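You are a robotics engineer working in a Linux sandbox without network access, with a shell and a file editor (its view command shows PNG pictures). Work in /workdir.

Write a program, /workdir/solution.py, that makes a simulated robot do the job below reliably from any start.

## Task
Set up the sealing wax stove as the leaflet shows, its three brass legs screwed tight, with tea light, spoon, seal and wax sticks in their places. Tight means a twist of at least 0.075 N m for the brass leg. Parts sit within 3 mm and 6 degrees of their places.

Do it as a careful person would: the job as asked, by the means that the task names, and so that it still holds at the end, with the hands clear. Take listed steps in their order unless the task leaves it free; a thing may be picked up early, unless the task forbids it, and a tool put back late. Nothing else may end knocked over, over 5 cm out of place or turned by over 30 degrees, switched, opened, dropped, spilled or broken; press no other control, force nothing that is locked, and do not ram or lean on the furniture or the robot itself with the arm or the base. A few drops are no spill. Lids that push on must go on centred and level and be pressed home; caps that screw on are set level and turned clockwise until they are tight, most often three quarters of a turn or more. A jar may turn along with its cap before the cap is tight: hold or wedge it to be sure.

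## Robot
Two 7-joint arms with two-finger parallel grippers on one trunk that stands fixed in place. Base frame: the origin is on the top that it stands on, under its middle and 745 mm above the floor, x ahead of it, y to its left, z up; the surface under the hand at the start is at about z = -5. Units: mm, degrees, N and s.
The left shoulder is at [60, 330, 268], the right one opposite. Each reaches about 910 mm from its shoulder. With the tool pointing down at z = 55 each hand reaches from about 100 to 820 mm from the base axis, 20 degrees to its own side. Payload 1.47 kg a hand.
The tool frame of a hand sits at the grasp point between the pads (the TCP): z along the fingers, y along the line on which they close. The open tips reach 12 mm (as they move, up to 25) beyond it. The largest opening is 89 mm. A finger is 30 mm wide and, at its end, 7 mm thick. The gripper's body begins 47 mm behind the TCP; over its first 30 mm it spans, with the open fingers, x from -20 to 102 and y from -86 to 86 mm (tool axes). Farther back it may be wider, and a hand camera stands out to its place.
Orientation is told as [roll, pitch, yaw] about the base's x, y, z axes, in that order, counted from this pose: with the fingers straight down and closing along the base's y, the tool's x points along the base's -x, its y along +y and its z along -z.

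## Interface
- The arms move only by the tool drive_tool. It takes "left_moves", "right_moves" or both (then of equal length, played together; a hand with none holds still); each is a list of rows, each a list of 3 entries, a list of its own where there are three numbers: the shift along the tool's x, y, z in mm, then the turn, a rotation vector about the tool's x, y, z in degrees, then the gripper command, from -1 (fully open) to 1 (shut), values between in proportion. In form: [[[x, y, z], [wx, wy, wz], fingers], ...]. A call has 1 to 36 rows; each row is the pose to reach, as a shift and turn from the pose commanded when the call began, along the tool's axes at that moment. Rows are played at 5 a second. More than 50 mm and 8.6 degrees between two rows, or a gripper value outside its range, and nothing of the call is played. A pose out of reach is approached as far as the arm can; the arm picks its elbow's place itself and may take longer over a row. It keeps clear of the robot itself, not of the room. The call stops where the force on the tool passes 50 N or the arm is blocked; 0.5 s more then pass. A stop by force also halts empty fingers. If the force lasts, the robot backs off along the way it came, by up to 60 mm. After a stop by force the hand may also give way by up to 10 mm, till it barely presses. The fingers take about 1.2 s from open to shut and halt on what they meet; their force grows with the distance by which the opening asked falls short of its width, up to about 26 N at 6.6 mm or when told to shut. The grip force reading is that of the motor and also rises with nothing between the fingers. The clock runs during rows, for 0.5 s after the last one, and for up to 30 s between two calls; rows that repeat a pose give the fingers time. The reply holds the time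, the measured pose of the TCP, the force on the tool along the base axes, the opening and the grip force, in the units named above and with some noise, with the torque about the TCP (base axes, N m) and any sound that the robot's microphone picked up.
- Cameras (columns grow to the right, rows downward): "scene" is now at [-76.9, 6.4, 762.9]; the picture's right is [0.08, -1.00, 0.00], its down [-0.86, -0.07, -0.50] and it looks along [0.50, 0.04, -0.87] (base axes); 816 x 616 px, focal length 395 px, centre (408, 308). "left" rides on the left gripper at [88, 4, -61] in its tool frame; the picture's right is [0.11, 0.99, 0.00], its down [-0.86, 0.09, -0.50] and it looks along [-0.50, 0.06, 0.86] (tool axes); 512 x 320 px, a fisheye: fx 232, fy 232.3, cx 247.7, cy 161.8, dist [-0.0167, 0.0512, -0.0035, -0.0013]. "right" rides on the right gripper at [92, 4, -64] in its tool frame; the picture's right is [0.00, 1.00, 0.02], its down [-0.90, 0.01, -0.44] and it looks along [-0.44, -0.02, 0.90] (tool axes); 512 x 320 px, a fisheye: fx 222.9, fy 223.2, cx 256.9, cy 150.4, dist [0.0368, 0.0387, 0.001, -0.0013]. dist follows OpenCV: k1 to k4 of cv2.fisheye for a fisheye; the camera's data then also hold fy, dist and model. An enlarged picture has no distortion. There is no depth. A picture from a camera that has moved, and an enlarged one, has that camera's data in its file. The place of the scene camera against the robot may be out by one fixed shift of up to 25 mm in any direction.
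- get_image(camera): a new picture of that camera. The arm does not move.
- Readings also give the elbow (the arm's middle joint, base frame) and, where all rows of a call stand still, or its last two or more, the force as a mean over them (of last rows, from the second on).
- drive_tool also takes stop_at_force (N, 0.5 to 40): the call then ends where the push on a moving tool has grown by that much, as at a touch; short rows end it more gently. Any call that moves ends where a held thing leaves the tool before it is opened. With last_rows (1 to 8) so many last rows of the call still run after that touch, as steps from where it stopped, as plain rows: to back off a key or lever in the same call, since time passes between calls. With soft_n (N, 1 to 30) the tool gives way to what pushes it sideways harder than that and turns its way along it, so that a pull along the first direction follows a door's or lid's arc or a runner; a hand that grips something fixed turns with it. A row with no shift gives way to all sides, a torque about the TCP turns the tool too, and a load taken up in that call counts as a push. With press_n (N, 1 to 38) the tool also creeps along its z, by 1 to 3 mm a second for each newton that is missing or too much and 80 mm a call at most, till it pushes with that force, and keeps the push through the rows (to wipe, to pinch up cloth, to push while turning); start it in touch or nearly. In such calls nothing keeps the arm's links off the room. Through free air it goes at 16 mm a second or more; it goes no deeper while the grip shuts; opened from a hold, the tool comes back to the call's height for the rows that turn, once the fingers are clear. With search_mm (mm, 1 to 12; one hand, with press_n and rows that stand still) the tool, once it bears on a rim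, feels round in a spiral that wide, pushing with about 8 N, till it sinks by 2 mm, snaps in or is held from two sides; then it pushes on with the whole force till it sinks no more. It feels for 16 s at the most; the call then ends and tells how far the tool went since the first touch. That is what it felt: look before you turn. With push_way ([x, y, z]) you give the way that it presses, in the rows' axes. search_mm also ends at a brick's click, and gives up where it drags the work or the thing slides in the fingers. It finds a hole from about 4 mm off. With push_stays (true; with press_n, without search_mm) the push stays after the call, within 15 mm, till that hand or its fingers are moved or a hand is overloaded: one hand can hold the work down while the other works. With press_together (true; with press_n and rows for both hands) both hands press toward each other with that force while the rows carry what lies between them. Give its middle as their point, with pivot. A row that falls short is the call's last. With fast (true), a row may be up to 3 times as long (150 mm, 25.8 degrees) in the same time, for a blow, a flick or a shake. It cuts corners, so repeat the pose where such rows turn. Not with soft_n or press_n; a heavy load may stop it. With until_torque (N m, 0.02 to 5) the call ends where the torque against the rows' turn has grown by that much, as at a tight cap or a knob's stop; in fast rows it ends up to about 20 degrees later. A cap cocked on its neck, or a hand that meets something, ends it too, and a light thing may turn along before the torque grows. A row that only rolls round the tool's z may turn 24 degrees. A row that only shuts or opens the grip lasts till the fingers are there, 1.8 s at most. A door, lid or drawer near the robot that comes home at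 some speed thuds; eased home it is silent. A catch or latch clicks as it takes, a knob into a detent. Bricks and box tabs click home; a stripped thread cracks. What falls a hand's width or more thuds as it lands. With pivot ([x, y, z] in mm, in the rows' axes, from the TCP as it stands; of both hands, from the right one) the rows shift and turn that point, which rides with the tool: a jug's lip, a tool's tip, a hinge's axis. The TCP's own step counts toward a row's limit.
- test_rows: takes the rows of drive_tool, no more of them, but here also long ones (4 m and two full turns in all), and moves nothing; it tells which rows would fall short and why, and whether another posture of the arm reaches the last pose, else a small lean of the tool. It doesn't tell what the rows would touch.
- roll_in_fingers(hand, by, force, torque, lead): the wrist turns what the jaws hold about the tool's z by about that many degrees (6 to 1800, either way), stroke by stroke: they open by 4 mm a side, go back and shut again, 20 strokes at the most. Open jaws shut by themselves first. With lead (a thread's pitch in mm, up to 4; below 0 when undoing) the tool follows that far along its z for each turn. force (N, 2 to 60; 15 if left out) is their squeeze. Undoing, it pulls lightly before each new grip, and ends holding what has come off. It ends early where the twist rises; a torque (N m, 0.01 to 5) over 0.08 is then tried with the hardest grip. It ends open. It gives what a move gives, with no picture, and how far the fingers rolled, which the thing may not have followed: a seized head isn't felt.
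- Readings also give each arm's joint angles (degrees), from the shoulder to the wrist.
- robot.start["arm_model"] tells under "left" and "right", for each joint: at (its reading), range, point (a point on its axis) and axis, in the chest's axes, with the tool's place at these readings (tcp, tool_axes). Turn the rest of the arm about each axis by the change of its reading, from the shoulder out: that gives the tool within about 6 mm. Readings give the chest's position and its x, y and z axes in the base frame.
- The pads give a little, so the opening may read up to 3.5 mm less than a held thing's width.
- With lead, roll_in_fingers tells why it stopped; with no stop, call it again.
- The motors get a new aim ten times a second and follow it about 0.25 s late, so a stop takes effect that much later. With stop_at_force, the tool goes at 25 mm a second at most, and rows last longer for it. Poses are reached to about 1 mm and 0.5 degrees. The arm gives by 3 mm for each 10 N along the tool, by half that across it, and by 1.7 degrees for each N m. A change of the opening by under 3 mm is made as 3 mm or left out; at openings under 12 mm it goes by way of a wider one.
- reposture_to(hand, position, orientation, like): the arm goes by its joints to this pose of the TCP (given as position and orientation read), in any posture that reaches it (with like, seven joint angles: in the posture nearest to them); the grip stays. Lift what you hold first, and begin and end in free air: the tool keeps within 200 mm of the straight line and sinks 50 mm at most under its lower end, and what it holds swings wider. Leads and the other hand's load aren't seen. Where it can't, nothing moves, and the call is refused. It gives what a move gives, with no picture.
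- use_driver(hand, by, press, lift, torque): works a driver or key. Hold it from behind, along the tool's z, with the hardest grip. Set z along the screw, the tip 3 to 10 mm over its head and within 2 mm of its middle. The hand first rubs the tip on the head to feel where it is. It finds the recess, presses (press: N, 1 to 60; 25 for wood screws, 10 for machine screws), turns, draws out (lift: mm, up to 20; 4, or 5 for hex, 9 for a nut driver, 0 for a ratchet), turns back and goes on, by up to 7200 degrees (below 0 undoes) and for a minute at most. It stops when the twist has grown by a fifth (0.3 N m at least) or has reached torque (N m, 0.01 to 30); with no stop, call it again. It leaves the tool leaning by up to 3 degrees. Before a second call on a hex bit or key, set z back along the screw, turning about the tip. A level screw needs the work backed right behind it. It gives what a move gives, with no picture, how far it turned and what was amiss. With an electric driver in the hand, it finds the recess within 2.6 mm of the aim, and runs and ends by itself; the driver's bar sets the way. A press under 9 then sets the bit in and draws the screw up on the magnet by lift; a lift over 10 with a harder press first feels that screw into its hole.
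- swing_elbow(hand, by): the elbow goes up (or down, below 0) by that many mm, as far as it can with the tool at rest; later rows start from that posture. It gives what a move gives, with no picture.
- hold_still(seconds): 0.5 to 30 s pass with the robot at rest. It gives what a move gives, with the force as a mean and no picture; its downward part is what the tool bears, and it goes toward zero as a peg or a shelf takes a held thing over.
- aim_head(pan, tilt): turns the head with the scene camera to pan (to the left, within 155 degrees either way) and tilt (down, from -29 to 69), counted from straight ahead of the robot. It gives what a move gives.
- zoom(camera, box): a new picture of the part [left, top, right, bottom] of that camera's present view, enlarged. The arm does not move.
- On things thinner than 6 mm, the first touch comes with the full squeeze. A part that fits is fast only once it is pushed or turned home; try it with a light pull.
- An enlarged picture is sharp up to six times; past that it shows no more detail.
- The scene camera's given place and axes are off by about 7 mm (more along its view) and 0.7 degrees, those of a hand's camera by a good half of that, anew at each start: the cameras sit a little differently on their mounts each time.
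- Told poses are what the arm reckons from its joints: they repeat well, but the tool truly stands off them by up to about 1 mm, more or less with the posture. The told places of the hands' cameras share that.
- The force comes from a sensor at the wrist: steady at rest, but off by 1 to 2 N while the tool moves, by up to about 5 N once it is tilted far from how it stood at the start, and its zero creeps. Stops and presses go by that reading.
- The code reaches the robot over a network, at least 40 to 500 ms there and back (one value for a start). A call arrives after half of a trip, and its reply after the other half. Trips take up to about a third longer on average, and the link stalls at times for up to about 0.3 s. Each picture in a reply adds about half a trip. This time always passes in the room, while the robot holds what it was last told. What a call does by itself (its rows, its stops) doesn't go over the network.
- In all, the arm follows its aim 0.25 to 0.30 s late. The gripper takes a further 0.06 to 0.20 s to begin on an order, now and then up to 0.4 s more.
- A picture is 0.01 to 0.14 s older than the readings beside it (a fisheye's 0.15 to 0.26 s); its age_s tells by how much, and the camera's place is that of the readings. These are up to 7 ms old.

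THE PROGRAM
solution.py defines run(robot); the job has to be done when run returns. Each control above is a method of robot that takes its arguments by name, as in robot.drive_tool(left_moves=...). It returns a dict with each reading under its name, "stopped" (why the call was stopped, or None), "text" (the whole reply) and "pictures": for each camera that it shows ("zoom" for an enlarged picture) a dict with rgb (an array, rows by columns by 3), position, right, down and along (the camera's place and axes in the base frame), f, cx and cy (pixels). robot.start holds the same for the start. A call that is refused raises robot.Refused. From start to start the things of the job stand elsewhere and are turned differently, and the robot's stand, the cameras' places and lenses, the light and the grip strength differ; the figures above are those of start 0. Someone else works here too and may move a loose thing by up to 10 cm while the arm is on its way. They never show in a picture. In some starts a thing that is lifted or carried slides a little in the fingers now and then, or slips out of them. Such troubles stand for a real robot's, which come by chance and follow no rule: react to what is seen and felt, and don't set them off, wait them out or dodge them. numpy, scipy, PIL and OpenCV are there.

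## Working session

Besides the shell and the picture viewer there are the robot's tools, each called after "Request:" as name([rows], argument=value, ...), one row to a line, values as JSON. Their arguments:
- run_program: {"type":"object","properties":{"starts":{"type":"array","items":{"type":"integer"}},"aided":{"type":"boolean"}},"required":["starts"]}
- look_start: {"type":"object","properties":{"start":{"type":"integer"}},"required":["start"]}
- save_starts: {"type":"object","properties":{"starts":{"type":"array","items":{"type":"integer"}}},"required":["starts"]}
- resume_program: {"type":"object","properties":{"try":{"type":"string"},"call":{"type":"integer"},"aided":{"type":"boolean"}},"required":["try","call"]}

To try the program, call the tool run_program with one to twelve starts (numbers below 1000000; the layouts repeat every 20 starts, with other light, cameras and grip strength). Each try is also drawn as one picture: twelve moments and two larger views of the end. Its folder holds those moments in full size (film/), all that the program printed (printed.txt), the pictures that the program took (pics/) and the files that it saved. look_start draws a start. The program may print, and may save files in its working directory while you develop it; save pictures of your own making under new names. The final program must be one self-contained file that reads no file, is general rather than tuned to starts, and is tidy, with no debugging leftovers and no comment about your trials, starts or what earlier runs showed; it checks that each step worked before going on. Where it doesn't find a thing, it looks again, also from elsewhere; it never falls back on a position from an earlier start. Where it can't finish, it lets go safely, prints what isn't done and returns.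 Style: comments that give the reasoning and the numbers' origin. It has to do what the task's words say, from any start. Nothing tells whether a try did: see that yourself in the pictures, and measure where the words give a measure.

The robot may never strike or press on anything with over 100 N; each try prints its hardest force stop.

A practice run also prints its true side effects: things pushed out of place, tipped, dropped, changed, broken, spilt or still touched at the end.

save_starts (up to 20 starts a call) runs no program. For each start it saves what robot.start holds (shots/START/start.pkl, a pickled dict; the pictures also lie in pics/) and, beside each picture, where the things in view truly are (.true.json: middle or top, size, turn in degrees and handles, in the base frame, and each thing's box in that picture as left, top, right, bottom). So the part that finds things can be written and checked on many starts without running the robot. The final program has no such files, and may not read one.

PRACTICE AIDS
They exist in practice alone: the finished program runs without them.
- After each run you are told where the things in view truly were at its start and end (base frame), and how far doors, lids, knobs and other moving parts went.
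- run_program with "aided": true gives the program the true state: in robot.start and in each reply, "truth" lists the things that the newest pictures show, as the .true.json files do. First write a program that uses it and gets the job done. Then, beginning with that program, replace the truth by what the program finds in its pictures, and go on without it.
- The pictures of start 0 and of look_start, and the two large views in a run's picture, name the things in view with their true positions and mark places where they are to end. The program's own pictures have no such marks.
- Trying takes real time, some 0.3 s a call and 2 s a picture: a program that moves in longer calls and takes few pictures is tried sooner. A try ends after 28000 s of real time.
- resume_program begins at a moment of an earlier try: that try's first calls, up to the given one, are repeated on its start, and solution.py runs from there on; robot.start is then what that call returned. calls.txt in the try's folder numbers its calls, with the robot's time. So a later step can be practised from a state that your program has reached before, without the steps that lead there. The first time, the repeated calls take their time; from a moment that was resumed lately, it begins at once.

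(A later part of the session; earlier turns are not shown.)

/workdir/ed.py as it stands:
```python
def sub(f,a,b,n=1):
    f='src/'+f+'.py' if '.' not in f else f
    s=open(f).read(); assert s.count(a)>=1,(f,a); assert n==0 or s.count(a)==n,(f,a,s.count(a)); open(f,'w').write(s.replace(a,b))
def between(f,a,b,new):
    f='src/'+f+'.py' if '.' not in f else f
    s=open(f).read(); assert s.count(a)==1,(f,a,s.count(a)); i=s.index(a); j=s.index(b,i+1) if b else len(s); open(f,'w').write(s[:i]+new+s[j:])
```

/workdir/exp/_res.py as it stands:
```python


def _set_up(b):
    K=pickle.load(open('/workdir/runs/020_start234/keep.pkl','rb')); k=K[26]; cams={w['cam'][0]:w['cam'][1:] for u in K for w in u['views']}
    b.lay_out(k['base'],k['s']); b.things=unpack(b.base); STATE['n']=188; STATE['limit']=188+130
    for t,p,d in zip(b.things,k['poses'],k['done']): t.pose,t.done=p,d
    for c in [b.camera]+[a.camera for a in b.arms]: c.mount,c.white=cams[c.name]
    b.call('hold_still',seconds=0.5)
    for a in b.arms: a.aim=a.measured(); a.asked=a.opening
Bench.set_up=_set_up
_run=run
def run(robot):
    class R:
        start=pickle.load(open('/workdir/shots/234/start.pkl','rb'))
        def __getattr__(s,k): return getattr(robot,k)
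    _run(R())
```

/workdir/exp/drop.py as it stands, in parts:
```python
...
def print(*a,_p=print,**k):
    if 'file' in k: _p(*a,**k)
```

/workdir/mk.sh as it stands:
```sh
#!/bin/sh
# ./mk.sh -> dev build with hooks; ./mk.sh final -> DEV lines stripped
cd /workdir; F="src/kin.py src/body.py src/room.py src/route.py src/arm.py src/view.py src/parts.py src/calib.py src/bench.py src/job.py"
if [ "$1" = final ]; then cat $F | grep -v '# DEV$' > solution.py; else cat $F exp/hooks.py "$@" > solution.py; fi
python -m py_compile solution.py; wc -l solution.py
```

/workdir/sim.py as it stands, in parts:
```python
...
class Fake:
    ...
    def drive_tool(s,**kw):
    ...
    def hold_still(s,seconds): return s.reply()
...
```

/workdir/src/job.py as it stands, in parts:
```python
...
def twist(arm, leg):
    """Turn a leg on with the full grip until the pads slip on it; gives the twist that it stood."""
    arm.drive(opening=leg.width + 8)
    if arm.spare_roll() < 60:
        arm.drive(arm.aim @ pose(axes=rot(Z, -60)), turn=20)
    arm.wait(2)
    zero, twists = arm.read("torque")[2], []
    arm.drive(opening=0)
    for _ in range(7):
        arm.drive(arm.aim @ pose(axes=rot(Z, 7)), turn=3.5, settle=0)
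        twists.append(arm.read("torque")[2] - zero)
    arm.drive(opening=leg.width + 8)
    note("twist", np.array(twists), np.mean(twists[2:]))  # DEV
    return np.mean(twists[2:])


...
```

Request:
run_program(starts=[1000,1002,1004,1005,1007,1008,1010,1012,1016,1017,1018,1019])

```text
start 1000: the program ran to its end; ended at 1484 s after 667 calls; force stops 0; side effects: none; picture: runs/033_start1000/film.png
truly, at the start (base frame, mm): red wax stick middle [274.0, -246.0, 47.0], turned -91.0 degrees; blue wax stick middle [304.0, -191.0, 47.0], turned 164.0 degrees; tea light middle [526.0, 145.0, 15.0], turned 70.0 degrees; wooden stove ring middle [424.0, 332.0, 12.0], turned 74.0 degrees; melting spoon middle [391.0, -131.0, 20.0], turned -2.0 degrees; seal stamp middle [208.0, -198.0, 46.0], turned 1.0 degrees; brass leg middle [231.0, 273.0, 10.0], turned 170.0 degrees; brass leg middle [277.0, 126.0, 15.0], turned 58.0 degrees; brass leg middle [264.0, -38.0, 15.0], turned 82.0 degrees; marble stove base middle [362.0, 31.0, 50.0], turned -96.0 degrees; green project board middle [382.0, 29.0, 8.0], turned -96.0 degrees; leaflet middle [650.0, 1.0, 128.0], turned -96.0 degrees
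truly, at the end (base frame, mm): red wax stick middle [392.0, -28.0, 54.0], turned -96.0 degrees; blue wax stick middle [389.0, -61.0, 54.0], turned -96.0 degrees; tea light middle [368.0, 78.0, 30.0], turned -102.0 degrees; wooden stove ring middle [368.0, 78.0, 79.0], turned 144.0 degrees; melting spoon middle [363.0, 41.0, 83.0], turned -96.0 degrees; seal stamp middle [327.0, -43.0, 61.0], turned 67.0 degrees; brass leg middle [335.0, 65.0, 56.0], turned 60.0 degrees; brass leg middle [395.0, 59.0, 56.0], turned 57.0 degrees; brass leg middle [371.0, 114.0, 56.0], turned -79.0 degrees; marble stove base middle [362.0, 32.0, 50.0], turned -96.0 degrees; green project board middle [382.0, 29.0, 8.0], turned -96.0 degrees
Leg tight at 0.146 N m.
Leg tight at 0.174 N m.
Leg tight at 0.144 N m.
The stove is set up.

start 1002: the program ran to its end; ended at 1507 s after 684 calls; force stops 0; side effects: none; picture: runs/033_start1002/film.png
truly, at the start (base frame, mm): red wax stick middle [247.0, -264.0, 48.0], turned 82.0 degrees; blue wax stick middle [269.0, -224.0, 48.0], turned 175.0 degrees; tea light middle [471.0, -45.0, 18.0], turned -111.0 degrees; wooden stove ring middle [447.0, 300.0, 15.0], turned -146.0 degrees; melting spoon middle [417.0, -174.0, 23.0], turned 81.0 degrees; seal stamp middle [208.0, -286.0, 47.0], turned 57.0 degrees; brass leg middle [273.0, 297.0, 18.0], turned -102.0 degrees; brass leg middle [234.0, 110.0, 18.0], turned 110.0 degrees; brass leg middle [203.0, 141.0, 18.0], turned -166.0 degrees; leaflet middle [610.0, 12.0, 132.0], turned -89.0 degrees; marble stove base middle [321.0, 6.0, 51.0], turned -89.0 degrees; green project board middle [340.0, 7.0, 12.0], turned -89.0 degrees
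truly, at the end (base frame, mm): red wax stick middle [356.0, -45.0, 55.0], turned 92.0 degrees; blue wax stick middle [357.0, -78.0, 55.0], turned 91.0 degrees; tea light middle [321.0, 53.0, 32.0], turned -51.0 degrees; wooden stove ring middle [321.0, 52.0, 79.0], turned -89.0 degrees; melting spoon middle [321.0, 15.0, 83.0], turned -89.0 degrees; seal stamp middle [297.0, -67.0, 62.0], turned 33.0 degrees; brass leg middle [320.0, 85.0, 57.0], turned 73.0 degrees; brass leg middle [349.0, 36.0, 57.0], turned -157.0 degrees; brass leg middle [292.0, 35.0, 57.0], turned 86.0 degrees; leaflet middle [610.0, 12.0, 132.0], turned -89.0 degrees
Leg tight at 0.092 N m.
Leg tight at 0.124 N m.
Leg tight at 0.104 N m.
The stove is set up.

start 1004: the program ran to its end; ended at 1517 s after 744 calls; force stops 0; side effects: none; picture: runs/033_start1004/film.png
truly, at the start (base frame, mm): red wax stick middle [255.0, -284.0, 47.0], turned 179.0 degrees; blue wax stick middle [234.0, -327.0, 47.0], turned 23.0 degrees; tea light middle [473.0, -100.0, 17.0], turned 164.0 degrees; wooden stove ring middle [369.0, 279.0, 10.0], turned -60.0 degrees; melting spoon middle [378.0, -245.0, 22.0], turned 98.0 degrees; seal stamp middle [212.0, -60.0, 46.0], turned 72.0 degrees; brass leg middle [261.0, 228.0, 17.0], turned -18.0 degrees; brass leg middle [140.0, -96.0, 6.0], turned 7.0 degrees; brass leg middle [199.0, 10.0, 17.0], turned -27.0 degrees; leaflet middle [595.0, -51.0, 131.0], turned -89.0 degrees; marble stove base middle [306.0, -57.0, 49.0], turned -89.0 degrees; green project board middle [325.0, -57.0, 11.0], turned -89.0 degrees
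truly, at the end (base frame, mm): red wax stick middle [341.0, -108.0, 53.0], turned -179.0 degrees; blue wax stick middle [342.0, -140.0, 53.0], turned -89.0 degrees; tea light middle [306.0, -12.0, 31.0], turned 15.0 degrees; wooden stove ring middle [306.0, -12.0, 77.0], turned 31.0 degrees; melting spoon middle [307.0, -49.0, 81.0], turned -89.0 degrees; seal stamp middle [281.0, -130.0, 60.0], turned -105.0 degrees; brass leg middle [334.0, -28.0, 55.0], turned 81.0 degrees; brass leg middle [278.0, -29.0, 55.0], turned 77.0 degrees; brass leg middle [305.0, 20.0, 55.0], turned 8.0 degrees; leaflet middle [595.0, -51.0, 131.0], turned -89.0 degrees; marble stove base middle [307.0, -57.0, 49.0], turned -89.0 degrees; green project board middle [325.0, -57.0, 11.0], turned -89.0 degrees
Setback: the brass leg slipped.
Leg tight at 0.096 N m.
Leg tight at 0.102 N m.
Leg tight at 0.102 N m.
The stove is set up.

start 1005: the program ran to its end; ended at 1570 s after 768 calls; force stops 0; side effects: none; picture: runs/033_start1005/film.png
truly, at the start (base frame, mm): red wax stick middle [275.0, -202.0, 45.0], turned 91.0 degrees; blue wax stick middle [285.0, -136.0, 45.0], turned 0.0 degrees; tea light middle [451.0, 48.0, 15.0], turned 171.0 degrees; wooden stove ring middle [362.0, 406.0, 7.0], turned -126.0 degrees; melting spoon middle [335.0, -130.0, 14.0], turned -100.0 degrees; seal stamp middle [227.0, 130.0, 44.0], turned -103.0 degrees; brass leg middle [207.0, 297.0, 15.0], turned 164.0 degrees; brass leg middle [166.0, 38.0, 4.0], turned 166.0 degrees; brass leg middle [224.0, 50.0, 15.0], turned -122.0 degrees; marble stove base middle [326.0, 64.0, 47.0], turned -89.0 degrees; green project board middle [344.0, 64.0, 9.0], turned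 -89.0 degrees; leaflet middle [606.0, 75.0, 129.0], turned -89.0 degrees
truly, at the end (base frame, mm): red wax stick middle [359.0, 14.0, 51.0], turned 91.0 degrees; blue wax stick middle [360.0, -17.0, 51.0], turned -179.0 degrees; tea light middle [324.0, 109.0, 29.0], turned 141.0 degrees; wooden stove ring middle [325.0, 109.0, 74.0], turned -89.0 degrees; melting spoon middle [326.0, 72.0, 79.0], turned -89.0 degrees; seal stamp middle [301.0, -8.0, 58.0], turned 111.0 degrees; brass leg middle [324.0, 141.0, 53.0], turned -136.0 degrees; brass leg middle [297.0, 92.0, 53.0], turned 53.0 degrees; brass leg middle [353.0, 93.0, 53.0], turned -103.0 degrees; leaflet middle [606.0, 75.0, 129.0], turned -89.0 degrees; marble stove base middle [325.0, 65.0, 47.0], turned -89.0 degrees; green project board middle [344.0, 64.0, 9.0], turned -89.0 degrees
Leg tight at 0.144 N m.
Setback: the brass leg slipped.
Leg tight at 0.150 N m.
Leg tight at 0.148 N m.
Setback: the spoon slipped.
The stove is set up.

start 1007: the program ran to its end; ended at 1553 s after 703 calls; force stops 0; side effects: none; picture: runs/033_start1007/film.png
truly, at the start (base frame, mm): red wax stick middle [300.0, -245.0, 48.0], turned -94.0 degrees; blue wax stick middle [277.0, -286.0, 48.0], turned 22.0 degrees; tea light middle [486.0, -40.0, 18.0], turned -151.0 degrees; wooden stove ring middle [440.0, 243.0, 15.0], turned -53.0 degrees; melting spoon middle [452.0, -220.0, 17.0], turned 174.0 degrees; seal stamp middle [272.0, -198.0, 47.0], turned 166.0 degrees; brass leg middle [306.0, 204.0, 18.0], turned -113.0 degrees; brass leg middle [181.0, 174.0, 6.0], turned -3.0 degrees; brass leg middle [243.0, -3.0, 18.0], turned 7.0 degrees; leaflet middle [645.0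, -11.0, 132.0], turned -89.0 degrees; marble stove base middle [348.0, -13.0, 51.0], turned -88.0 degrees; green project board middle [367.0, -12.0, 11.0], turned -88.0 degrees
truly, at the end (base frame, mm): red wax stick middle [385.0, -64.0, 55.0], turned -178.0 degrees; blue wax stick middle [385.0, -96.0, 55.0], turned -87.0 degrees; tea light middle [347.0, 33.0, 32.0], turned 29.0 degrees; wooden stove ring middle [347.0, 33.0, 79.0], turned 152.0 degrees; melting spoon middle [348.0, -5.0, 83.0], turned -88.0 degrees; seal stamp middle [325.0, -87.0, 62.0], turned 90.0 degrees; brass leg middle [345.0, 66.0, 57.0], turned 111.0 degrees; brass leg middle [318.0, 15.0, 57.0], turned -105.0 degrees; brass leg middle [376.0, 17.0, 57.0], turned 15.0 degrees; marble stove base middle [348.0, -13.0, 51.0], turned -88.0 degrees; green project board middle [367.0, -12.0, 11.0], turned -88.0 degrees
Leg tight at 0.130 N m.
Leg tight at 0.134 N m.
Leg tight at 0.154 N m.
The stove is set up.

start 1008: the program ran to its end; ended at 1885 s after 796 calls; force stops 0; side effects: none; picture: runs/033_start1008/film.png
truly, at the start (base frame, mm): red wax stick middle [189.0, -228.0, 42.0], turned -3.0 degrees; blue wax stick middle [201.0, -293.0, 42.0], turned 91.0 degrees; tea light middle [426.0, 57.0, 11.0], turned -3.0 degrees; wooden stove ring middle [313.0, 339.0, 4.0], turned 92.0 degrees; melting spoon middle [387.0, -196.0, 11.0], turned -106.0 degrees; seal stamp middle [83.0, -27.0, 4.0], turned 90.0 degrees; brass leg middle [158.0, 240.0, 11.0], turned -179.0 degrees; brass leg middle [196.0, 13.0, 11.0], turned 160.0 degrees; brass leg middle [155.0, -124.0, 11.0], turned -98.0 degrees; leaflet middle [566.0, -18.0, 125.0], turned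 -90.0 degrees; marble stove base middle [271.0, 0.0, 44.0], turned -91.0 degrees; green project board middle [290.0, 0.0, 5.0], turned -91.0 degrees
truly, at the end (base frame, mm): red wax stick middle [303.0, -54.0, 48.0], turned -1.0 degrees; blue wax stick middle [304.0, -85.0, 48.0], turned 90.0 degrees; tea light middle [272.0, 45.0, 26.0], turned 144.0 degrees; wooden stove ring middle [272.0, 45.0, 72.0], turned -91.0 degrees; melting spoon middle [272.0, 9.0, 76.0], turned -91.0 degrees; seal stamp middle [244.0, -73.0, 55.0], turned 53.0 degrees; brass leg middle [272.0, 78.0, 50.0], turned 164.0 degrees; brass leg middle [300.0, 28.0, 50.0], turned 73.0 degrees; brass leg middle [243.0, 29.0, 50.0], turned -73.0 degrees; leaflet middle [566.0, -18.0, 125.0], turned -90.0 degrees
Leg tight at 0.130 N m.
Leg tight at 0.122 N m.
Leg tight at 0.118 N m.
The stove is set up.

start 1010: the program ran to its end; ended at 1809 s after 715 calls; force stops 0; side effects: none; picture: runs/033_start1010/film.png
truly, at the start (base frame, mm): red wax stick middle [278.0, -197.0, 48.0], turned -74.0 degrees; blue wax stick middle [274.0, -156.0, 48.0], turned 98.0 degrees; tea light middle [441.0, 91.0, 18.0], turned -141.0 degrees; wooden stove ring middle [308.0, 387.0, 15.0], turned 174.0 degrees; melting spoon middle [433.0, -26.0, 17.0], turned -75.0 degrees; seal stamp middle [171.0, -157.0, 36.0], turned -7.0 degrees; brass leg middle [251.0, 316.0, 17.0], turned 161.0 degrees; brass leg middle [246.0, 206.0, 17.0], turned 15.0 degrees; brass leg middle [209.0, 86.0, 17.0], turned -95.0 degrees; leaflet middle [599.0, 98.0, 131.0], turned -86.0 degrees; marble stove base middle [310.0, 81.0, 51.0], turned -85.0 degrees; green project board middle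 [329.0, 82.0, 11.0], turned -85.0 degrees
truly, at the end (base frame, mm): red wax stick middle [348.0, 32.0, 55.0], turned -85.0 degrees; blue wax stick middle [351.0, 0.0, 55.0], turned -85.0 degrees; tea light middle [304.0, 127.0, 32.0], turned 30.0 degrees; wooden stove ring middle [305.0, 128.0, 79.0], turned 156.0 degrees; melting spoon middle [308.0, 90.0, 84.0], turned -84.0 degrees; seal stamp middle [289.0, 6.0, 62.0], turned 43.0 degrees; brass leg middle [301.0, 161.0, 57.0], turned -149.0 degrees; brass leg middle [334.0, 114.0, 57.0], turned -103.0 degrees; brass leg middle [277.0, 108.0, 57.0], turned 133.0 degrees; leaflet middle [599.0, 98.0, 131.0], turned -86.0 degrees; marble stove base middle [308.0, 82.0, 51.0], turned -84.0 degrees; green project board middle [329.0, 82.0, 11.0], turned -85.0 degrees
Leg tight at 0.128 N m.
Leg tight at 0.076 N m.
Leg tight at 0.098 N m.
The stove is set up.

start 1012: the program ran to its end; ended at 1642 s after 823 calls; force stops 0; side effects: none; picture: runs/033_start1012/film.png
truly, at the start (base frame, mm): red wax stick middle [200.0, -226.0, 45.0], turned 89.0 degrees; blue wax stick middle [201.0, -184.0, 45.0], turned 89.0 degrees; tea light middle [424.0, 164.0, 13.0], turned 39.0 degrees; wooden stove ring middle [363.0, 303.0, 11.0], turned 127.0 degrees; melting spoon middle [387.0, 27.0, 13.0], turned -123.0 degrees; seal stamp middle [138.0, 196.0, 44.0], turned -40.0 degrees; brass leg middle [214.0, 344.0, 13.0], turned -106.0 degrees; brass leg middle [57.0, 41.0, 1.0], turned 163.0 degrees; brass leg middle [153.0, -130.0, 13.0], turned 122.0 degrees; leaflet middle [554.0, 45.0, 127.0], turned -92.0 degrees; green project board middle [283.0, 50.0, 7.0], turned -91.0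 degrees; marble stove base middle [264.0, 51.0, 47.0], turned -91.0 degrees
truly, at the end (base frame, mm): red wax stick middle [297.0, -5.0, 51.0], turned 88.0 degrees; blue wax stick middle [296.0, -37.0, 51.0], turned 88.0 degrees; tea light middle [266.0, 97.0, 28.0], turned 171.0 degrees; wooden stove ring middle [266.0, 97.0, 76.0], turned -91.0 degrees; melting spoon middle [264.0, 58.0, 80.0], turned -92.0 degrees; seal stamp middle [235.0, -24.0, 58.0], turned 124.0 degrees; brass leg middle [235.0, 81.0, 53.0], turned 58.0 degrees; brass leg middle [294.0, 79.0, 53.0], turned -161.0 degrees; brass leg middle [266.0, 131.0, 53.0], turned -57.0 degrees; leaflet middle [554.0, 45.0, 127.0], turned -92.0 degrees; marble stove base middle [264.0, 50.0, 47.0], turned -91.0 degrees
Leg tight at 0.126 N m.
Leg tight at 0.110 N m.
Leg tight at 0.120 N m.
The stove is set up.

start 1016: the program ran to its end; ended at 1867 s after 827 calls; force stops 0; side effects: none; picture: runs/033_start1016/film.png
truly, at the start (base frame, mm): red wax stick middle [225.0, -414.0, 49.0], turned -4.0 degrees; blue wax stick middle [207.0, -374.0, 49.0], turned 168.0 degrees; tea light middle [392.0, 65.0, 18.0], turned -29.0 degrees; wooden stove ring middle [479.0, 106.0, 15.0], turned -21.0 degrees; melting spoon middle [311.0, -368.0, 17.0], turned -172.0 degrees; seal stamp middle [193.0, -441.0, 48.0], turned 73.0 degrees; brass leg middle [239.0, 93.0, 18.0], turned -31.0 degrees; brass leg middle [160.0, -110.0, 11.0], turned 179.0 degrees; brass leg middle [141.0, -269.0, 11.0], turned 178.0 degrees; leaflet middle [600.0, -173.0, 131.0], turned -96.0 degrees; marble stove base middle [312.0, -142.0, 52.0], turned -96.0 degrees; green project board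 middle [332.0, -145.0, 11.0], turned -96.0 degrees
truly, at the end (base frame, mm): red wax stick middle [341.0, -199.0, 56.0], turned 84.0 degrees; blue wax stick middle [338.0, -232.0, 56.0], turned 84.0 degrees; tea light middle [317.0, -95.0, 33.0], turned 147.0 degrees; wooden stove ring middle [318.0, -95.0, 81.0], turned 144.0 degrees; melting spoon middle [313.0, -133.0, 85.0], turned -96.0 degrees; seal stamp middle [277.0, -214.0, 63.0], turned 70.0 degrees; brass leg middle [320.0, -61.0, 58.0], turned -114.0 degrees; brass leg middle [344.0, -115.0, 58.0], turned -97.0 degrees; brass leg middle [286.0, -109.0, 58.0], turned 177.0 degrees; leaflet middle [600.0, -173.0, 131.0], turned -96.0 degrees; marble stove base middle [312.0, -142.0, 52.0], turned -96.0 degrees; green project board middle [332.0, -145.0, 11.0], turned -96.0 degrees
Leg tight at 0.124 N m.
Leg tight at 0.108 N m.
Leg tight at 0.116 N m.
Setback: the red wax stick slipped.
The stove is set up.

start 1017: the program ran to its end; ended at 1498 s after 716 calls; force stops 0; side effects: none; picture: runs/033_start1017/film.png
truly, at the start (base frame, mm): red wax stick middle [275.0, -232.0, 47.0], turned 168.0 degrees; blue wax stick middle [273.0, -191.0, 47.0], turned 80.0 degrees; tea light middle [322.0, 263.0, 17.0], turned 165.0 degrees; wooden stove ring middle [369.0, 335.0, 15.0], turned -132.0 degrees; melting spoon middle [375.0, -161.0, 17.0], turned -26.0 degrees; seal stamp middle [196.0, 85.0, 46.0], turned -38.0 degrees; brass leg middle [221.0, 310.0, 17.0], turned 7.0 degrees; brass leg middle [162.0, 25.0, 6.0], turned -99.0 degrees; brass leg middle [153.0, -76.0, 6.0], turned 14.0 degrees; marble stove base middle [321.0, 37.0, 50.0], turned -88.0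 degrees; green project board middle [340.0, 38.0, 11.0], turned -88.0 degrees; leaflet middle [617.0, 8.0, 131.0], turned -88.0 degrees
truly, at the end (base frame, mm): red wax stick middle [357.0, -14.0, 54.0], turned -178.0 degrees; blue wax stick middle [357.0, -46.0, 54.0], turned 1.0 degrees; tea light middle [321.0, 81.0, 31.0], turned 136.0 degrees; wooden stove ring middle [321.0, 82.0, 77.0], turned 32.0 degrees; melting spoon middle [321.0, 45.0, 81.0], turned -88.0 degrees; seal stamp middle [298.0, -36.0, 60.0], turned -78.0 degrees; brass leg middle [319.0, 114.0, 56.0], turned 159.0 degrees; brass leg middle [293.0, 65.0, 56.0], turned -112.0 degrees; brass leg middle [349.0, 66.0, 56.0], turned 51.0 degrees; marble stove base middle [322.0, 37.0, 50.0], turned -88.0 degrees; green project board middle [340.0, 38.0, 11.0], turned -88.0 degrees
Leg tight at 0.086 N m.
Leg tight at 0.108 N m.
Setback: the brass leg slipped.
Leg tight at 0.098 N m.
The stove is set up.

start 1018: the program ran to its end; ended at 1419 s after 675 calls; force stops 0; side effects: none; picture: runs/033_start1018/film.png
truly, at the start (base frame, mm): red wax stick middle [206.0, -248.0, 49.0], turned 176.0 degrees; blue wax stick middle [221.0, -289.0, 49.0], turned -14.0 degrees; tea light middle [422.0, 46.0, 18.0], turned -46.0 degrees; wooden stove ring middle [459.0, 235.0, 15.0], turned -60.0 degrees; melting spoon middle [415.0, -203.0, 17.0], turned 99.0 degrees; seal stamp middle [228.0, 19.0, 48.0], turned 53.0 degrees; brass leg middle [314.0, 273.0, 17.0], turned 172.0 degrees; brass leg middle [222.0, 104.0, 17.0], turned 159.0 degrees; brass leg middle [208.0, 145.0, 17.0], turned -152.0 degrees; leaflet middle [597.0, -75.0, 131.0], turned -98.0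 degrees; marble stove base middle [311.0, -22.0, 51.0], turned -97.0 degrees; green project board middle [330.0, -24.0, 11.0], turned -97.0 degrees
truly, at the end (base frame, mm): red wax stick middle [339.0, -79.0, 55.0], turned 174.0 degrees; blue wax stick middle [336.0, -112.0, 55.0], turned -7.0 degrees; tea light middle [317.0, 23.0, 32.0], turned -52.0 degrees; wooden stove ring middle [317.0, 24.0, 80.0], turned 143.0 degrees; melting spoon middle [313.0, -13.0, 84.0], turned -97.0 degrees; seal stamp middle [276.0, -93.0, 62.0], turned -32.0 degrees; brass leg middle [321.0, 57.0, 58.0], turned 148.0 degrees; brass leg middle [344.0, 4.0, 58.0], turned -82.0 degrees; brass leg middle [286.0, 11.0, 58.0], turned -134.0 degrees; leaflet middle [597.0, -75.0, 131.0], turned -98.0 degrees; marble stove base middle [311.0, -22.0, 51.0], turned -97.0 degrees; green project board middle [330.0, -24.0, 11.0], turned -97.0 degrees
Leg tight at 0.150 N m.
Leg tight at 0.138 N m.
Leg tight at 0.166 N m.
The stove is set up.

start 1019: the program ran to its end; ended at 1696 s after 746 calls; force stops 0; side effects: none; picture: runs/033_start1019/film.png
truly, at the start (base frame, mm): red wax stick middle [207.0, -303.0, 42.0], turned -89.0 degrees; blue wax stick middle [209.0, -262.0, 42.0], turned 88.0 degrees; tea light middle [386.0, 56.0, 12.0], turned 152.0 degrees; wooden stove ring middle [297.0, 225.0, 10.0], turned 131.0 degrees; melting spoon middle [358.0, -148.0, 17.0], turned -94.0 degrees; seal stamp middle [174.0, -14.0, 41.0], turned 126.0 degrees; brass leg middle [202.0, 298.0, 1.0], turned 103.0 degrees; brass leg middle [193.0, 103.0, 12.0], turned 51.0 degrees; brass leg middle [192.0, 190.0, 12.0], turned 3.0 degrees; leaflet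 middle [564.0, 24.0, 126.0], turned -93.0 degrees; marble stove base middle [273.0, -40.0, 44.0], turned -92.0 degrees; green project board middle [292.0, -40.0, 6.0], turned -92.0 degrees
truly, at the end (base frame, mm): red wax stick middle [305.0, -92.0, 48.0], turned -92.0 degrees; blue wax stick middle [303.0, -124.0, 48.0], turned -2.0 degrees; tea light middle [275.0, 5.0, 26.0], turned 93.0 degrees; wooden stove ring middle [275.0, 5.0, 72.0], turned -92.0 degrees; melting spoon middle [273.0, -31.0, 76.0], turned -92.0 degrees; seal stamp middle [244.0, -110.0, 55.0], turned 153.0 degrees; brass leg middle [246.0, -10.0, 50.0], turned 167.0 degrees; brass leg middle [276.0, 37.0, 50.0], turned 25.0 degrees; brass leg middle [302.0, -12.0, 50.0], turned -10.0 degrees; leaflet middle [564.0, 24.0, 126.0], turned -93.0 degrees; marble stove base middle [273.0, -39.0, 44.0], turned -92.0 degrees; green project board middle [292.0, -40.0, 6.0], turned -92.0 degrees
Leg tight at 0.148 N m.
Leg tight at 0.148 N m.
Leg tight at 0.144 N m.
Setback: the stove ring is no longer where it was.
Setback: the stove ring slipped.
The stove is set up.
```

```bash
cd /workdir; grep -h -B12 " twist \[" runs/028_start40[13]/log.txt | grep -v "^--" | awk '{ if ($2=="twist") print; else print $1,$2,$11,$12,$13,$14,$15,$16,$17,$19,$20, $23,$24,$25,$26,$27,$28,$29,$30,$31,$32,$33,$34,$35,$36,$37,$38,$39,$40,$41}' | head -42 | cut -c1-220; grep -h " twist \[" runs/028_*/log.txt | head -40
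```

```text
203 drive F [0.7, 0.1, 1.1] [0.0, 0.1, 0.0] 23.7 0.1                   
204 roll_ F [0.9, 0.0, 1.1] [0.01, 0.12, -0.01] 21.6 0.2 ['fingers rolled: 818.0', 'strokes: 7', 'stopped: the twist at the wrist rose to the torque asked for'] S 
205 drive F [0.7, 0.5, 1.2] [-0.07, 0.11, -0.02] 21.6 0.1                   
207 drive F [1.1, 0.3, 1.1] [-0.03, 0.14, -0.02] 14.1 27.6                   
208 drive F [1.1, 0.4, 1.2] [-0.03, 0.15, 0.11] 13.6 27.9                   
209 drive F [1.1, 0.9, 1.2] [0.07, 0.2, 0.13] 13.6 27.8                   
210 drive F [1.7, 1.0, 1.2] [0.04, 0.19, 0.11] 14.1 27.7                   
211 drive F [1.6, 1.0, 1.8] [0.14, 0.2, 0.07] 13.6 28.2                   
212 drive F [1.0, 0.1, 1.3] [0.01, 0.16, 0.16] 14.1 27.4                   
213 drive F [3.6, -0.1, 1.1] [0.02, 0.14, 0.11] 14.1 27.5                   
214 drive F [1.1, 0.0, 1.5] [0.0, 0.12, 0.13] 13.6 27.5                   
215 drive F [0.8, 0.3, 1.3] [-0.04, 0.12, -0.01] 22.7 0.1                   
#215 twist [0.13 0.15 0.13 0.09 0.18 0.13 0.15] 0.14
307 drive F [0.7, 0.0, 1.1] [0.01, 0.1, -0.01] 23.7 0.1                   
308 roll_ F [0.6, 0.0, 1.0] [0.0, 0.09, -0.02] 21.6 0.0 ['fingers rolled: 825.0', 'strokes: 7', 'stopped: the twist at the wrist rose to the torque asked for'] S 
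309 drive F [0.6, 0.0, 0.9] [0.0, 0.1, -0.02] 21.6 0.1                   
311 drive F [0.5, 0.2, 1.0] [-0.04, 0.08, -0.03] 14.1 27.5                   
312 drive F [0.7, 0.1, 1.0] [0.0, 0.1, 0.11] 13.6 28.3                   
313 drive F [0.9, 0.2, 0.9] [0.01, 0.11, 0.11] 13.6 27.6                   
314 drive F [0.4, -0.2, 1.0] [0.02, 0.11, 0.15] 14.1 27.5                   
315 drive F [0.6, -0.2, 1.1] [0.02, 0.09, 0.11] 14.1 27.6                   
316 drive F [0.7, 0.0, 0.9] [0.02, 0.04, 0.12] 13.6 27.8                   
317 drive F [1.1, 0.4, 1.2] [0.01, 0.09, 0.11] 14.1 27.3                   
318 drive F [2.5, 1.6, 1.1] [0.03, 0.05, 0.09] 14.1 27.8                   
319 drive F [0.7, 0.0, 1.0] [0.01, 0.1, -0.02] 21.6 0.1                   
#319 twist [0.13 0.13 0.17 0.13 0.14 0.13 0.11] 0.14
405 drive F [0.2, -0.7, 1.3] [0.11, 0.04, -0.01] 23.7 0.1                   
406 roll_ F [0.5, -0.1, 1.6] [0.03, 0.08, -0.01] 21.6 0.0 ['fingers rolled: 825.0', 'strokes: 7', 'stopped: the twist at the wrist rose to the torque asked for'] S 
407 drive F [0.5, -0.3, 1.3] [0.04, 0.09, -0.02] 21.6 0.0                   
409 drive F [0.7, -0.3, 1.5] [0.04, 0.1, 0.0] 13.6 27.8                   
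410 drive F [0.5, -0.2, 1.7] [0.02, 0.08, 0.1] 13.6 27.4                   
411 drive F [0.5, -0.3, 1.5] [0.03, 0.09, 0.15] 14.1 27.9                   
412 drive F [0.4, 0.1, 1.5] [0.06, 0.05, 0.11] 14.1 28.2                   
413 drive F [0.4, -0.4, 1.5] [0.09, 0.11, 0.13] 13.6 27.7                   
414 drive F [0.2, -0.4, 1.6] [0.05, 0.04, 0.14] 14.1 28.0                   
415 drive F [0.4, -0.3, 1.5] [0.06, 0.06, 0.1] 14.1 27.8                   
416 drive F [0.5, -0.3, 1.3] [0.03, 0.08, 0.16] 13.6 28.0                   
417 drive F [0.4, -0.2, 1.3] [0.03, 0.07, -0.01] 22.7 0.1                   
#417 twist [0.12 0.17 0.13 0.15 0.16 0.12 0.18] 0.15
147 roll_ F [0.3, -0.1, 0.4] [0.0, 0.04, 0.01] 21.7 0.1 ['fingers rolled: 890.0', 'strokes: 6']              
148 roll_ F [0.4, -0.3, 0.1] [0.04, 0.05, 0.01] 22.0 0.1 ['fingers rolled: 132.0', 'strokes: 3', 'stopped: the twist at the wrist rose to the torque asked for'] S 
149 drive F [0.3, -0.3, 0.1] [0.04, 0.04, 0.01] 22.0 0.0                   
#215 twist [0.13 0.15 0.13 0.09 0.18 0.13 0.15] 0.14
#319 twist [0.13 0.13 0.17 0.13 0.14 0.13 0.11] 0.14
#417 twist [0.12 0.17 0.13 0.15 0.16 0.12 0.18] 0.15
#159 twist [0.15 0.12 0.12 0.14 0.13 0.1  0.13] 0.12
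#297 twist [0.11 0.12 0.14 0.09 0.13 0.11 0.12] 0.12
#405 twist [0.12 0.17 0.09 0.14 0.14 0.12 0.16] 0.13
#198 twist [0.13 0.13 0.12 0.15 0.08 0.14 0.13] 0.12
#304 twist [0.1  0.13 0.1  0.14 0.08 0.14 0.1 ] 0.11
#404 twist [0.12 0.13 0.1  0.15 0.08 0.12 0.13] 0.12
#221 twist [0.11 0.13 0.13 0.12 0.11 0.14 0.09] 0.12
#325 twist [0.16 0.15 0.12 0.14 0.12 0.12 0.13] 0.13
#460 twist [0.12 0.09 0.12 0.09 0.11 0.1  0.08] 0.10
#164 twist [0.15 0.17 0.12 0.15 0.12 0.11 0.16] 0.13
#257 twist [0.14 0.13 0.13 0.15 0.11 0.12 0.16] 0.13
#358 twist [0.12 0.15 0.15 0.1  0.16 0.15 0.13] 0.14
#163 twist [0.12 0.15 0.11 0.1  0.14 0.09 0.16] 0.12
#337 twist [0.11 0.13 0.05 0.14 0.14 0.12 0.17] 0.12
#438 twist [0.11 0.14 0.14 0.1  0.14 0.15 0.11] 0.13
#185 twist [0.12 0.1  0.11 0.12 0.09 0.13 0.1 ] 0.11
#386 twist [0.13 0.11 0.12 0.1  0.14 0.12 0.11] 0.12
#557 twist [0.09 0.12 0.13 0.07 0.12 0.09 0.08] 0.10
#167 twist [0.14 0.15 0.12 0.14 0.14 0.12 0.15] 0.13
#260 twist [0.13 0.16 0.14 0.14 0.19 0.12 0.16] 0.15
#368 twist [0.12 0.13 0.17 0.12 0.15 0.14 0.11] 0.14
#157 twist [0.17 0.14 0.13 0.16 0.15 0.14 0.15] 0.15
#259 twist [0.13 0.17 0.16 0.12 0.16 0.11 0.15] 0.14
#401 twist [0.18 0.13 0.16 0.18 0.14 0.17 0.1 ] 0.15
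#240 twist [0.14 0.15 0.13 0.11 0.15 0.14 0.13] 0.13
#338 twist [0.13 0.11 0.12 0.15 0.12 0.1  0.12] 0.12
#238 twist [0.11 0.13 0.2  0.17 0.17 0.17 0.15] 0.17
#360 twist [0.12 0.16 0.14 0.14 0.12 0.16 0.16] 0.14
#514 twist [0.12 0.15 0.19 0.13 0.14 0.18 0.13] 0.15
#172 twist [0.12 0.12 0.06 0.1  0.11 0.08 0.11] 0.09
#261 twist [0.12 0.1  0.11 0.15 0.09 0.12 0.14] 0.12
#400 twist [0.12 0.11 0.13 0.09 0.13 0.11 0.12] 0.12
```

View /workdir/runs/033_start1005/film.png

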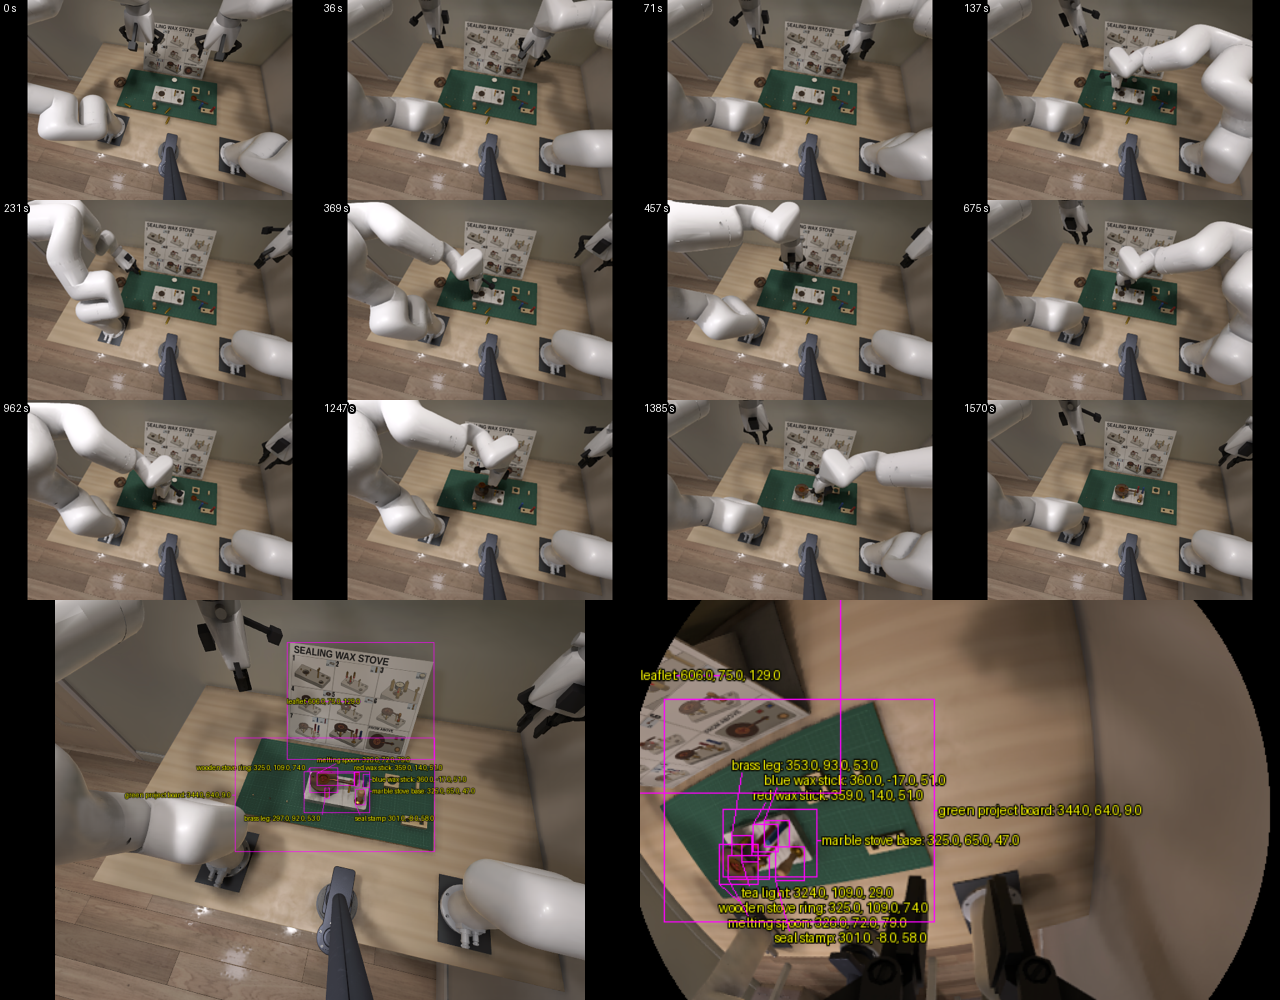

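```bash
cd /workdir; grep -n -A13 roll_in runs/033_start1010/calls.txt | cut -d: -f2 | cut -d- -f2 | awk '{printf "%s:%s ", $1, substr($4,1,5)} END {print ""}'; cat runs/033_start1010/printed.txt; ls runs/033_start1010; cat res.py
```

```text
195:roll_ 196:roll_ 197:drive 198:hold_ 199:drive 200:drive 201:drive 202:drive 203:drive 204:drive 205:drive 206:drive 207:drive 208:drive 209:drive : 285:roll_ 286:drive 287:hold_ 288:drive 289:drive 290:drive 291:drive 292:drive 293:drive 294:drive 295:drive 296:drive 297:drive 298:drive : 377:roll_ 378:drive 379:hold_ 380:drive 381:drive 382:drive 383:drive 384:drive 385:drive 386:drive 387:drive 388:drive 389:drive 390:drive 
Leg tight at 0.128 N m.
Leg tight at 0.076 N m.
Leg tight at 0.098 N m.
The stove is set up.
calls.txt
film
film.png
pics
printed.txt
solution.py
"""python res.py RUN START CALL -> solution.py that takes up the state of that try at that call"""
import sys,re,os
run,n,call=sys.argv[1],int(sys.argv[2]),int(sys.argv[3])
d=f'/workdir/runs/{run}_start{n}'
i=[int(m[2]) for l in open(d+'/log.txt') if (m:=re.match(r'#(\d+) \[(\d+)\]',l)) and int(m[1])<=call][-1]
open('exp/_res.py','w').write(f'''

def _set_up(b):
    K=pickle.load(open('{d}/keep.pkl','rb')); k=K[{i}]; cams={{w['cam'][0]:w['cam'][1:] for u in K for w in u['views']}}
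    b.lay_out(k['base'],k['s']); b.things=unpack(b.base); STATE['n']={call}; STATE['limit']={call}+{sys.argv[4] if len(sys.argv)>4 else 1000}
    for t,p,d in zip(b.things,k['poses'],k['done']): t.pose,t.done=p,d
    for c in [b.camera]+[a.camera for a in b.arms]: c.mount,c.white=cams[c.name]
    b.call('hold_still',seconds=0.5)
    for a in b.arms: a.aim=a.measured(); a.asked=a.opening
Bench.set_up=_set_up
_run=run
def run(robot):
    class R:
        start=pickle.load(open('/workdir/shots/{n}/start.pkl','rb'))
        def __getattr__(s,k): return getattr(robot,k)
    _run(R())
''')
os.system('./mk.sh exp/_res.py')
```

```bash
cd /workdir && cat > exp/twistprobe.py <<'E'
import numpy as np
def run(robot):
    s=robot.start; h=min(('left','right'),key=lambda h:s[h+'_position'][2]); p=np.array(s[h+'_position']); k=h+'_moves'
    def leg():
        T=robot.get_image(camera=h)['truth']; t=min([t for t in T if 'leg' in t['name']],key=lambda t:np.linalg.norm(np.array(t['centre'])[:2]-p[:2]))
        return {a:b for a,b in t.items() if a not in('name','box','size','handles')}
    def go(a,g,n=1): return robot.drive_tool(**{k:[[[0,0,0],[0,0,a*(i+1)/n],g] for i in range(n)]})[h+'_torque'][2]
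    z=[robot.hold_still(seconds=1)[h+'_torque'][2] for _ in range(8)]; print(h,'zero',z); z=np.mean(z)
    print(leg())
    go(0,1); print('fine',np.round([go(.5,1)-z for _ in range(10)],2)); go(0,.48); print(leg())
    go(0,1); print('7deg',np.round([go(7,1,2)-z for _ in range(5)],2)); go(0,.48); print(leg()); go(-35,.48,3)
    go(0,1); print('1.5deg',np.round([go(1.5,1,2)-z for _ in range(12)],2)); go(0,.48); print(leg())
    go(0,1); print('undo',np.round([go(-1,1)-z for _ in range(25)],2)); go(0,.48); print(leg())
    go(0,1); print('redo',np.round([go(1,1)-z for _ in range(35)],2)); go(0,.48); print(leg())
E
cp exp/twistprobe.py solution.py
```

```text
(no output)
```

Request:
resume_program(try="033_start1010", call=296, aided=true)

```text
start 1010: the program ran to its end; ended at 975 s after 112 calls; force stops 0; side effects: the hand isn't clear of wax leg1; picture: runs/034_start1010/film.png
truly, at the start (base frame, mm): red wax stick middle [278.0, -197.0, 48.0], turned -74.0 degrees; blue wax stick middle [274.0, -156.0, 48.0], turned 98.0 degrees; tea light middle [441.0, 91.0, 18.0], turned -141.0 degrees; wooden stove ring middle [308.0, 387.0, 15.0], turned 174.0 degrees; melting spoon middle [433.0, -26.0, 17.0], turned -75.0 degrees; seal stamp middle [171.0, -157.0, 36.0], turned -7.0 degrees; brass leg middle [251.0, 316.0, 17.0], turned 161.0 degrees; brass leg middle [246.0, 206.0, 17.0], turned 15.0 degrees; brass leg middle [209.0, 86.0, 17.0], turned -95.0 degrees; leaflet middle [599.0, 98.0, 131.0], turned -86.0 degrees; marble stove base middle [310.0, 81.0, 51.0], turned -85.0 degrees; green project board middle [329.0, 82.0, 11.0], turned -85.0 degrees
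truly, at the end (base frame, mm): red wax stick middle [277.0, -198.0, 48.0], turned -74.0 degrees; blue wax stick middle [274.0, -156.0, 48.0], turned 98.0 degrees; tea light middle [441.0, 91.0, 18.0], turned -141.0 degrees; wooden stove ring middle [307.0, 387.0, 15.0], turned 174.0 degrees; melting spoon middle [433.0, -26.0, 17.0], turned -75.0 degrees; seal stamp middle [171.0, -157.0, 36.0], turned -7.0 degrees; brass leg middle [300.0, 160.0, 57.0], turned -149.0 degrees; brass leg middle [334.0, 113.0, 57.0], turned -103.0 degrees; brass leg middle [208.0, 86.0, 17.0], turned 175.0 degrees; marble stove base middle [308.0, 81.0, 51.0], turned -84.0 degrees; green project board middle [329.0, 82.0, 11.0], turned -85.0 degrees; leaflet middle [599.0, 98.0, 131.0], turned -86.0 degrees
left zero [0.02, 0.02, 0.02, 0.02, 0.02, 0.02, 0.02, 0.02]
{'centre': [335.0, 113.0, 57.0], 'yaw': -103.0, 'tilt': 0, 'foot_top_z': [31.0, 83.0]}
fine [0.03 0.12 0.11 0.12 0.12 0.1  0.11 0.11 0.1  0.1 ]
{'centre': [335.0, 113.0, 57.0], 'yaw': -103.0, 'tilt': 0, 'foot_top_z': [31.0, 83.0]}
7deg [0.11 0.13 0.07 0.09 0.09]
{'centre': [335.0, 113.0, 57.0], 'yaw': -103.0, 'tilt': 0, 'foot_top_z': [31.0, 83.0]}
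1.5deg [0.1  0.09 0.1  0.09 0.07 0.11 0.12 0.02 0.11 0.08 0.11 0.1 ]
{'centre': [334.0, 113.0, 57.0], 'yaw': -103.0, 'tilt': 0, 'foot_top_z': [31.0, 83.0]}
undo [-0.07 -0.08 -0.09 -0.08 -0.08 -0.08 -0.07 -0.09 -0.1  -0.1  -0.07 -0.09
 -0.13 -0.11 -0.11 -0.09 -0.13 -0.08 -0.1  -0.08 -0.09 -0.09 -0.05 -0.1
 -0.07]
{'centre': [335.0, 113.0, 57.0], 'yaw': -103.0, 'tilt': 0, 'foot_top_z': [31.0, 83.0]}
redo [0.1  0.11 0.1  0.11 0.11 0.1  0.11 0.08 0.08 0.07 0.09 0.11 0.09 0.09
 0.11 0.06 0.12 0.1  0.13 0.11 0.13 0.13 0.12 0.11 0.1  0.09 0.05 0.09
 0.07 0.09 0.11 0.11 0.11 0.09 0.1 ]
{'centre': [334.0, 113.0, 57.0], 'yaw': -103.0, 'tilt': 0, 'foot_top_z': [31.0, 83.0]}
```

```bash
cd /workdir && cp old/solution_final1.py solution.py
```

```text
(no output)
```

```bash
cd /workdir && cat > e.py <<'E'
from ed import *
sub('src/job.py','''    return np.mean(twists[2:])
''','''    return np.percentile(twists[2:], 75)  # single readings dip, as the pads stick and slip
''')
E
python e.py; ./mk.sh
```

```text
2308 solution.py
```

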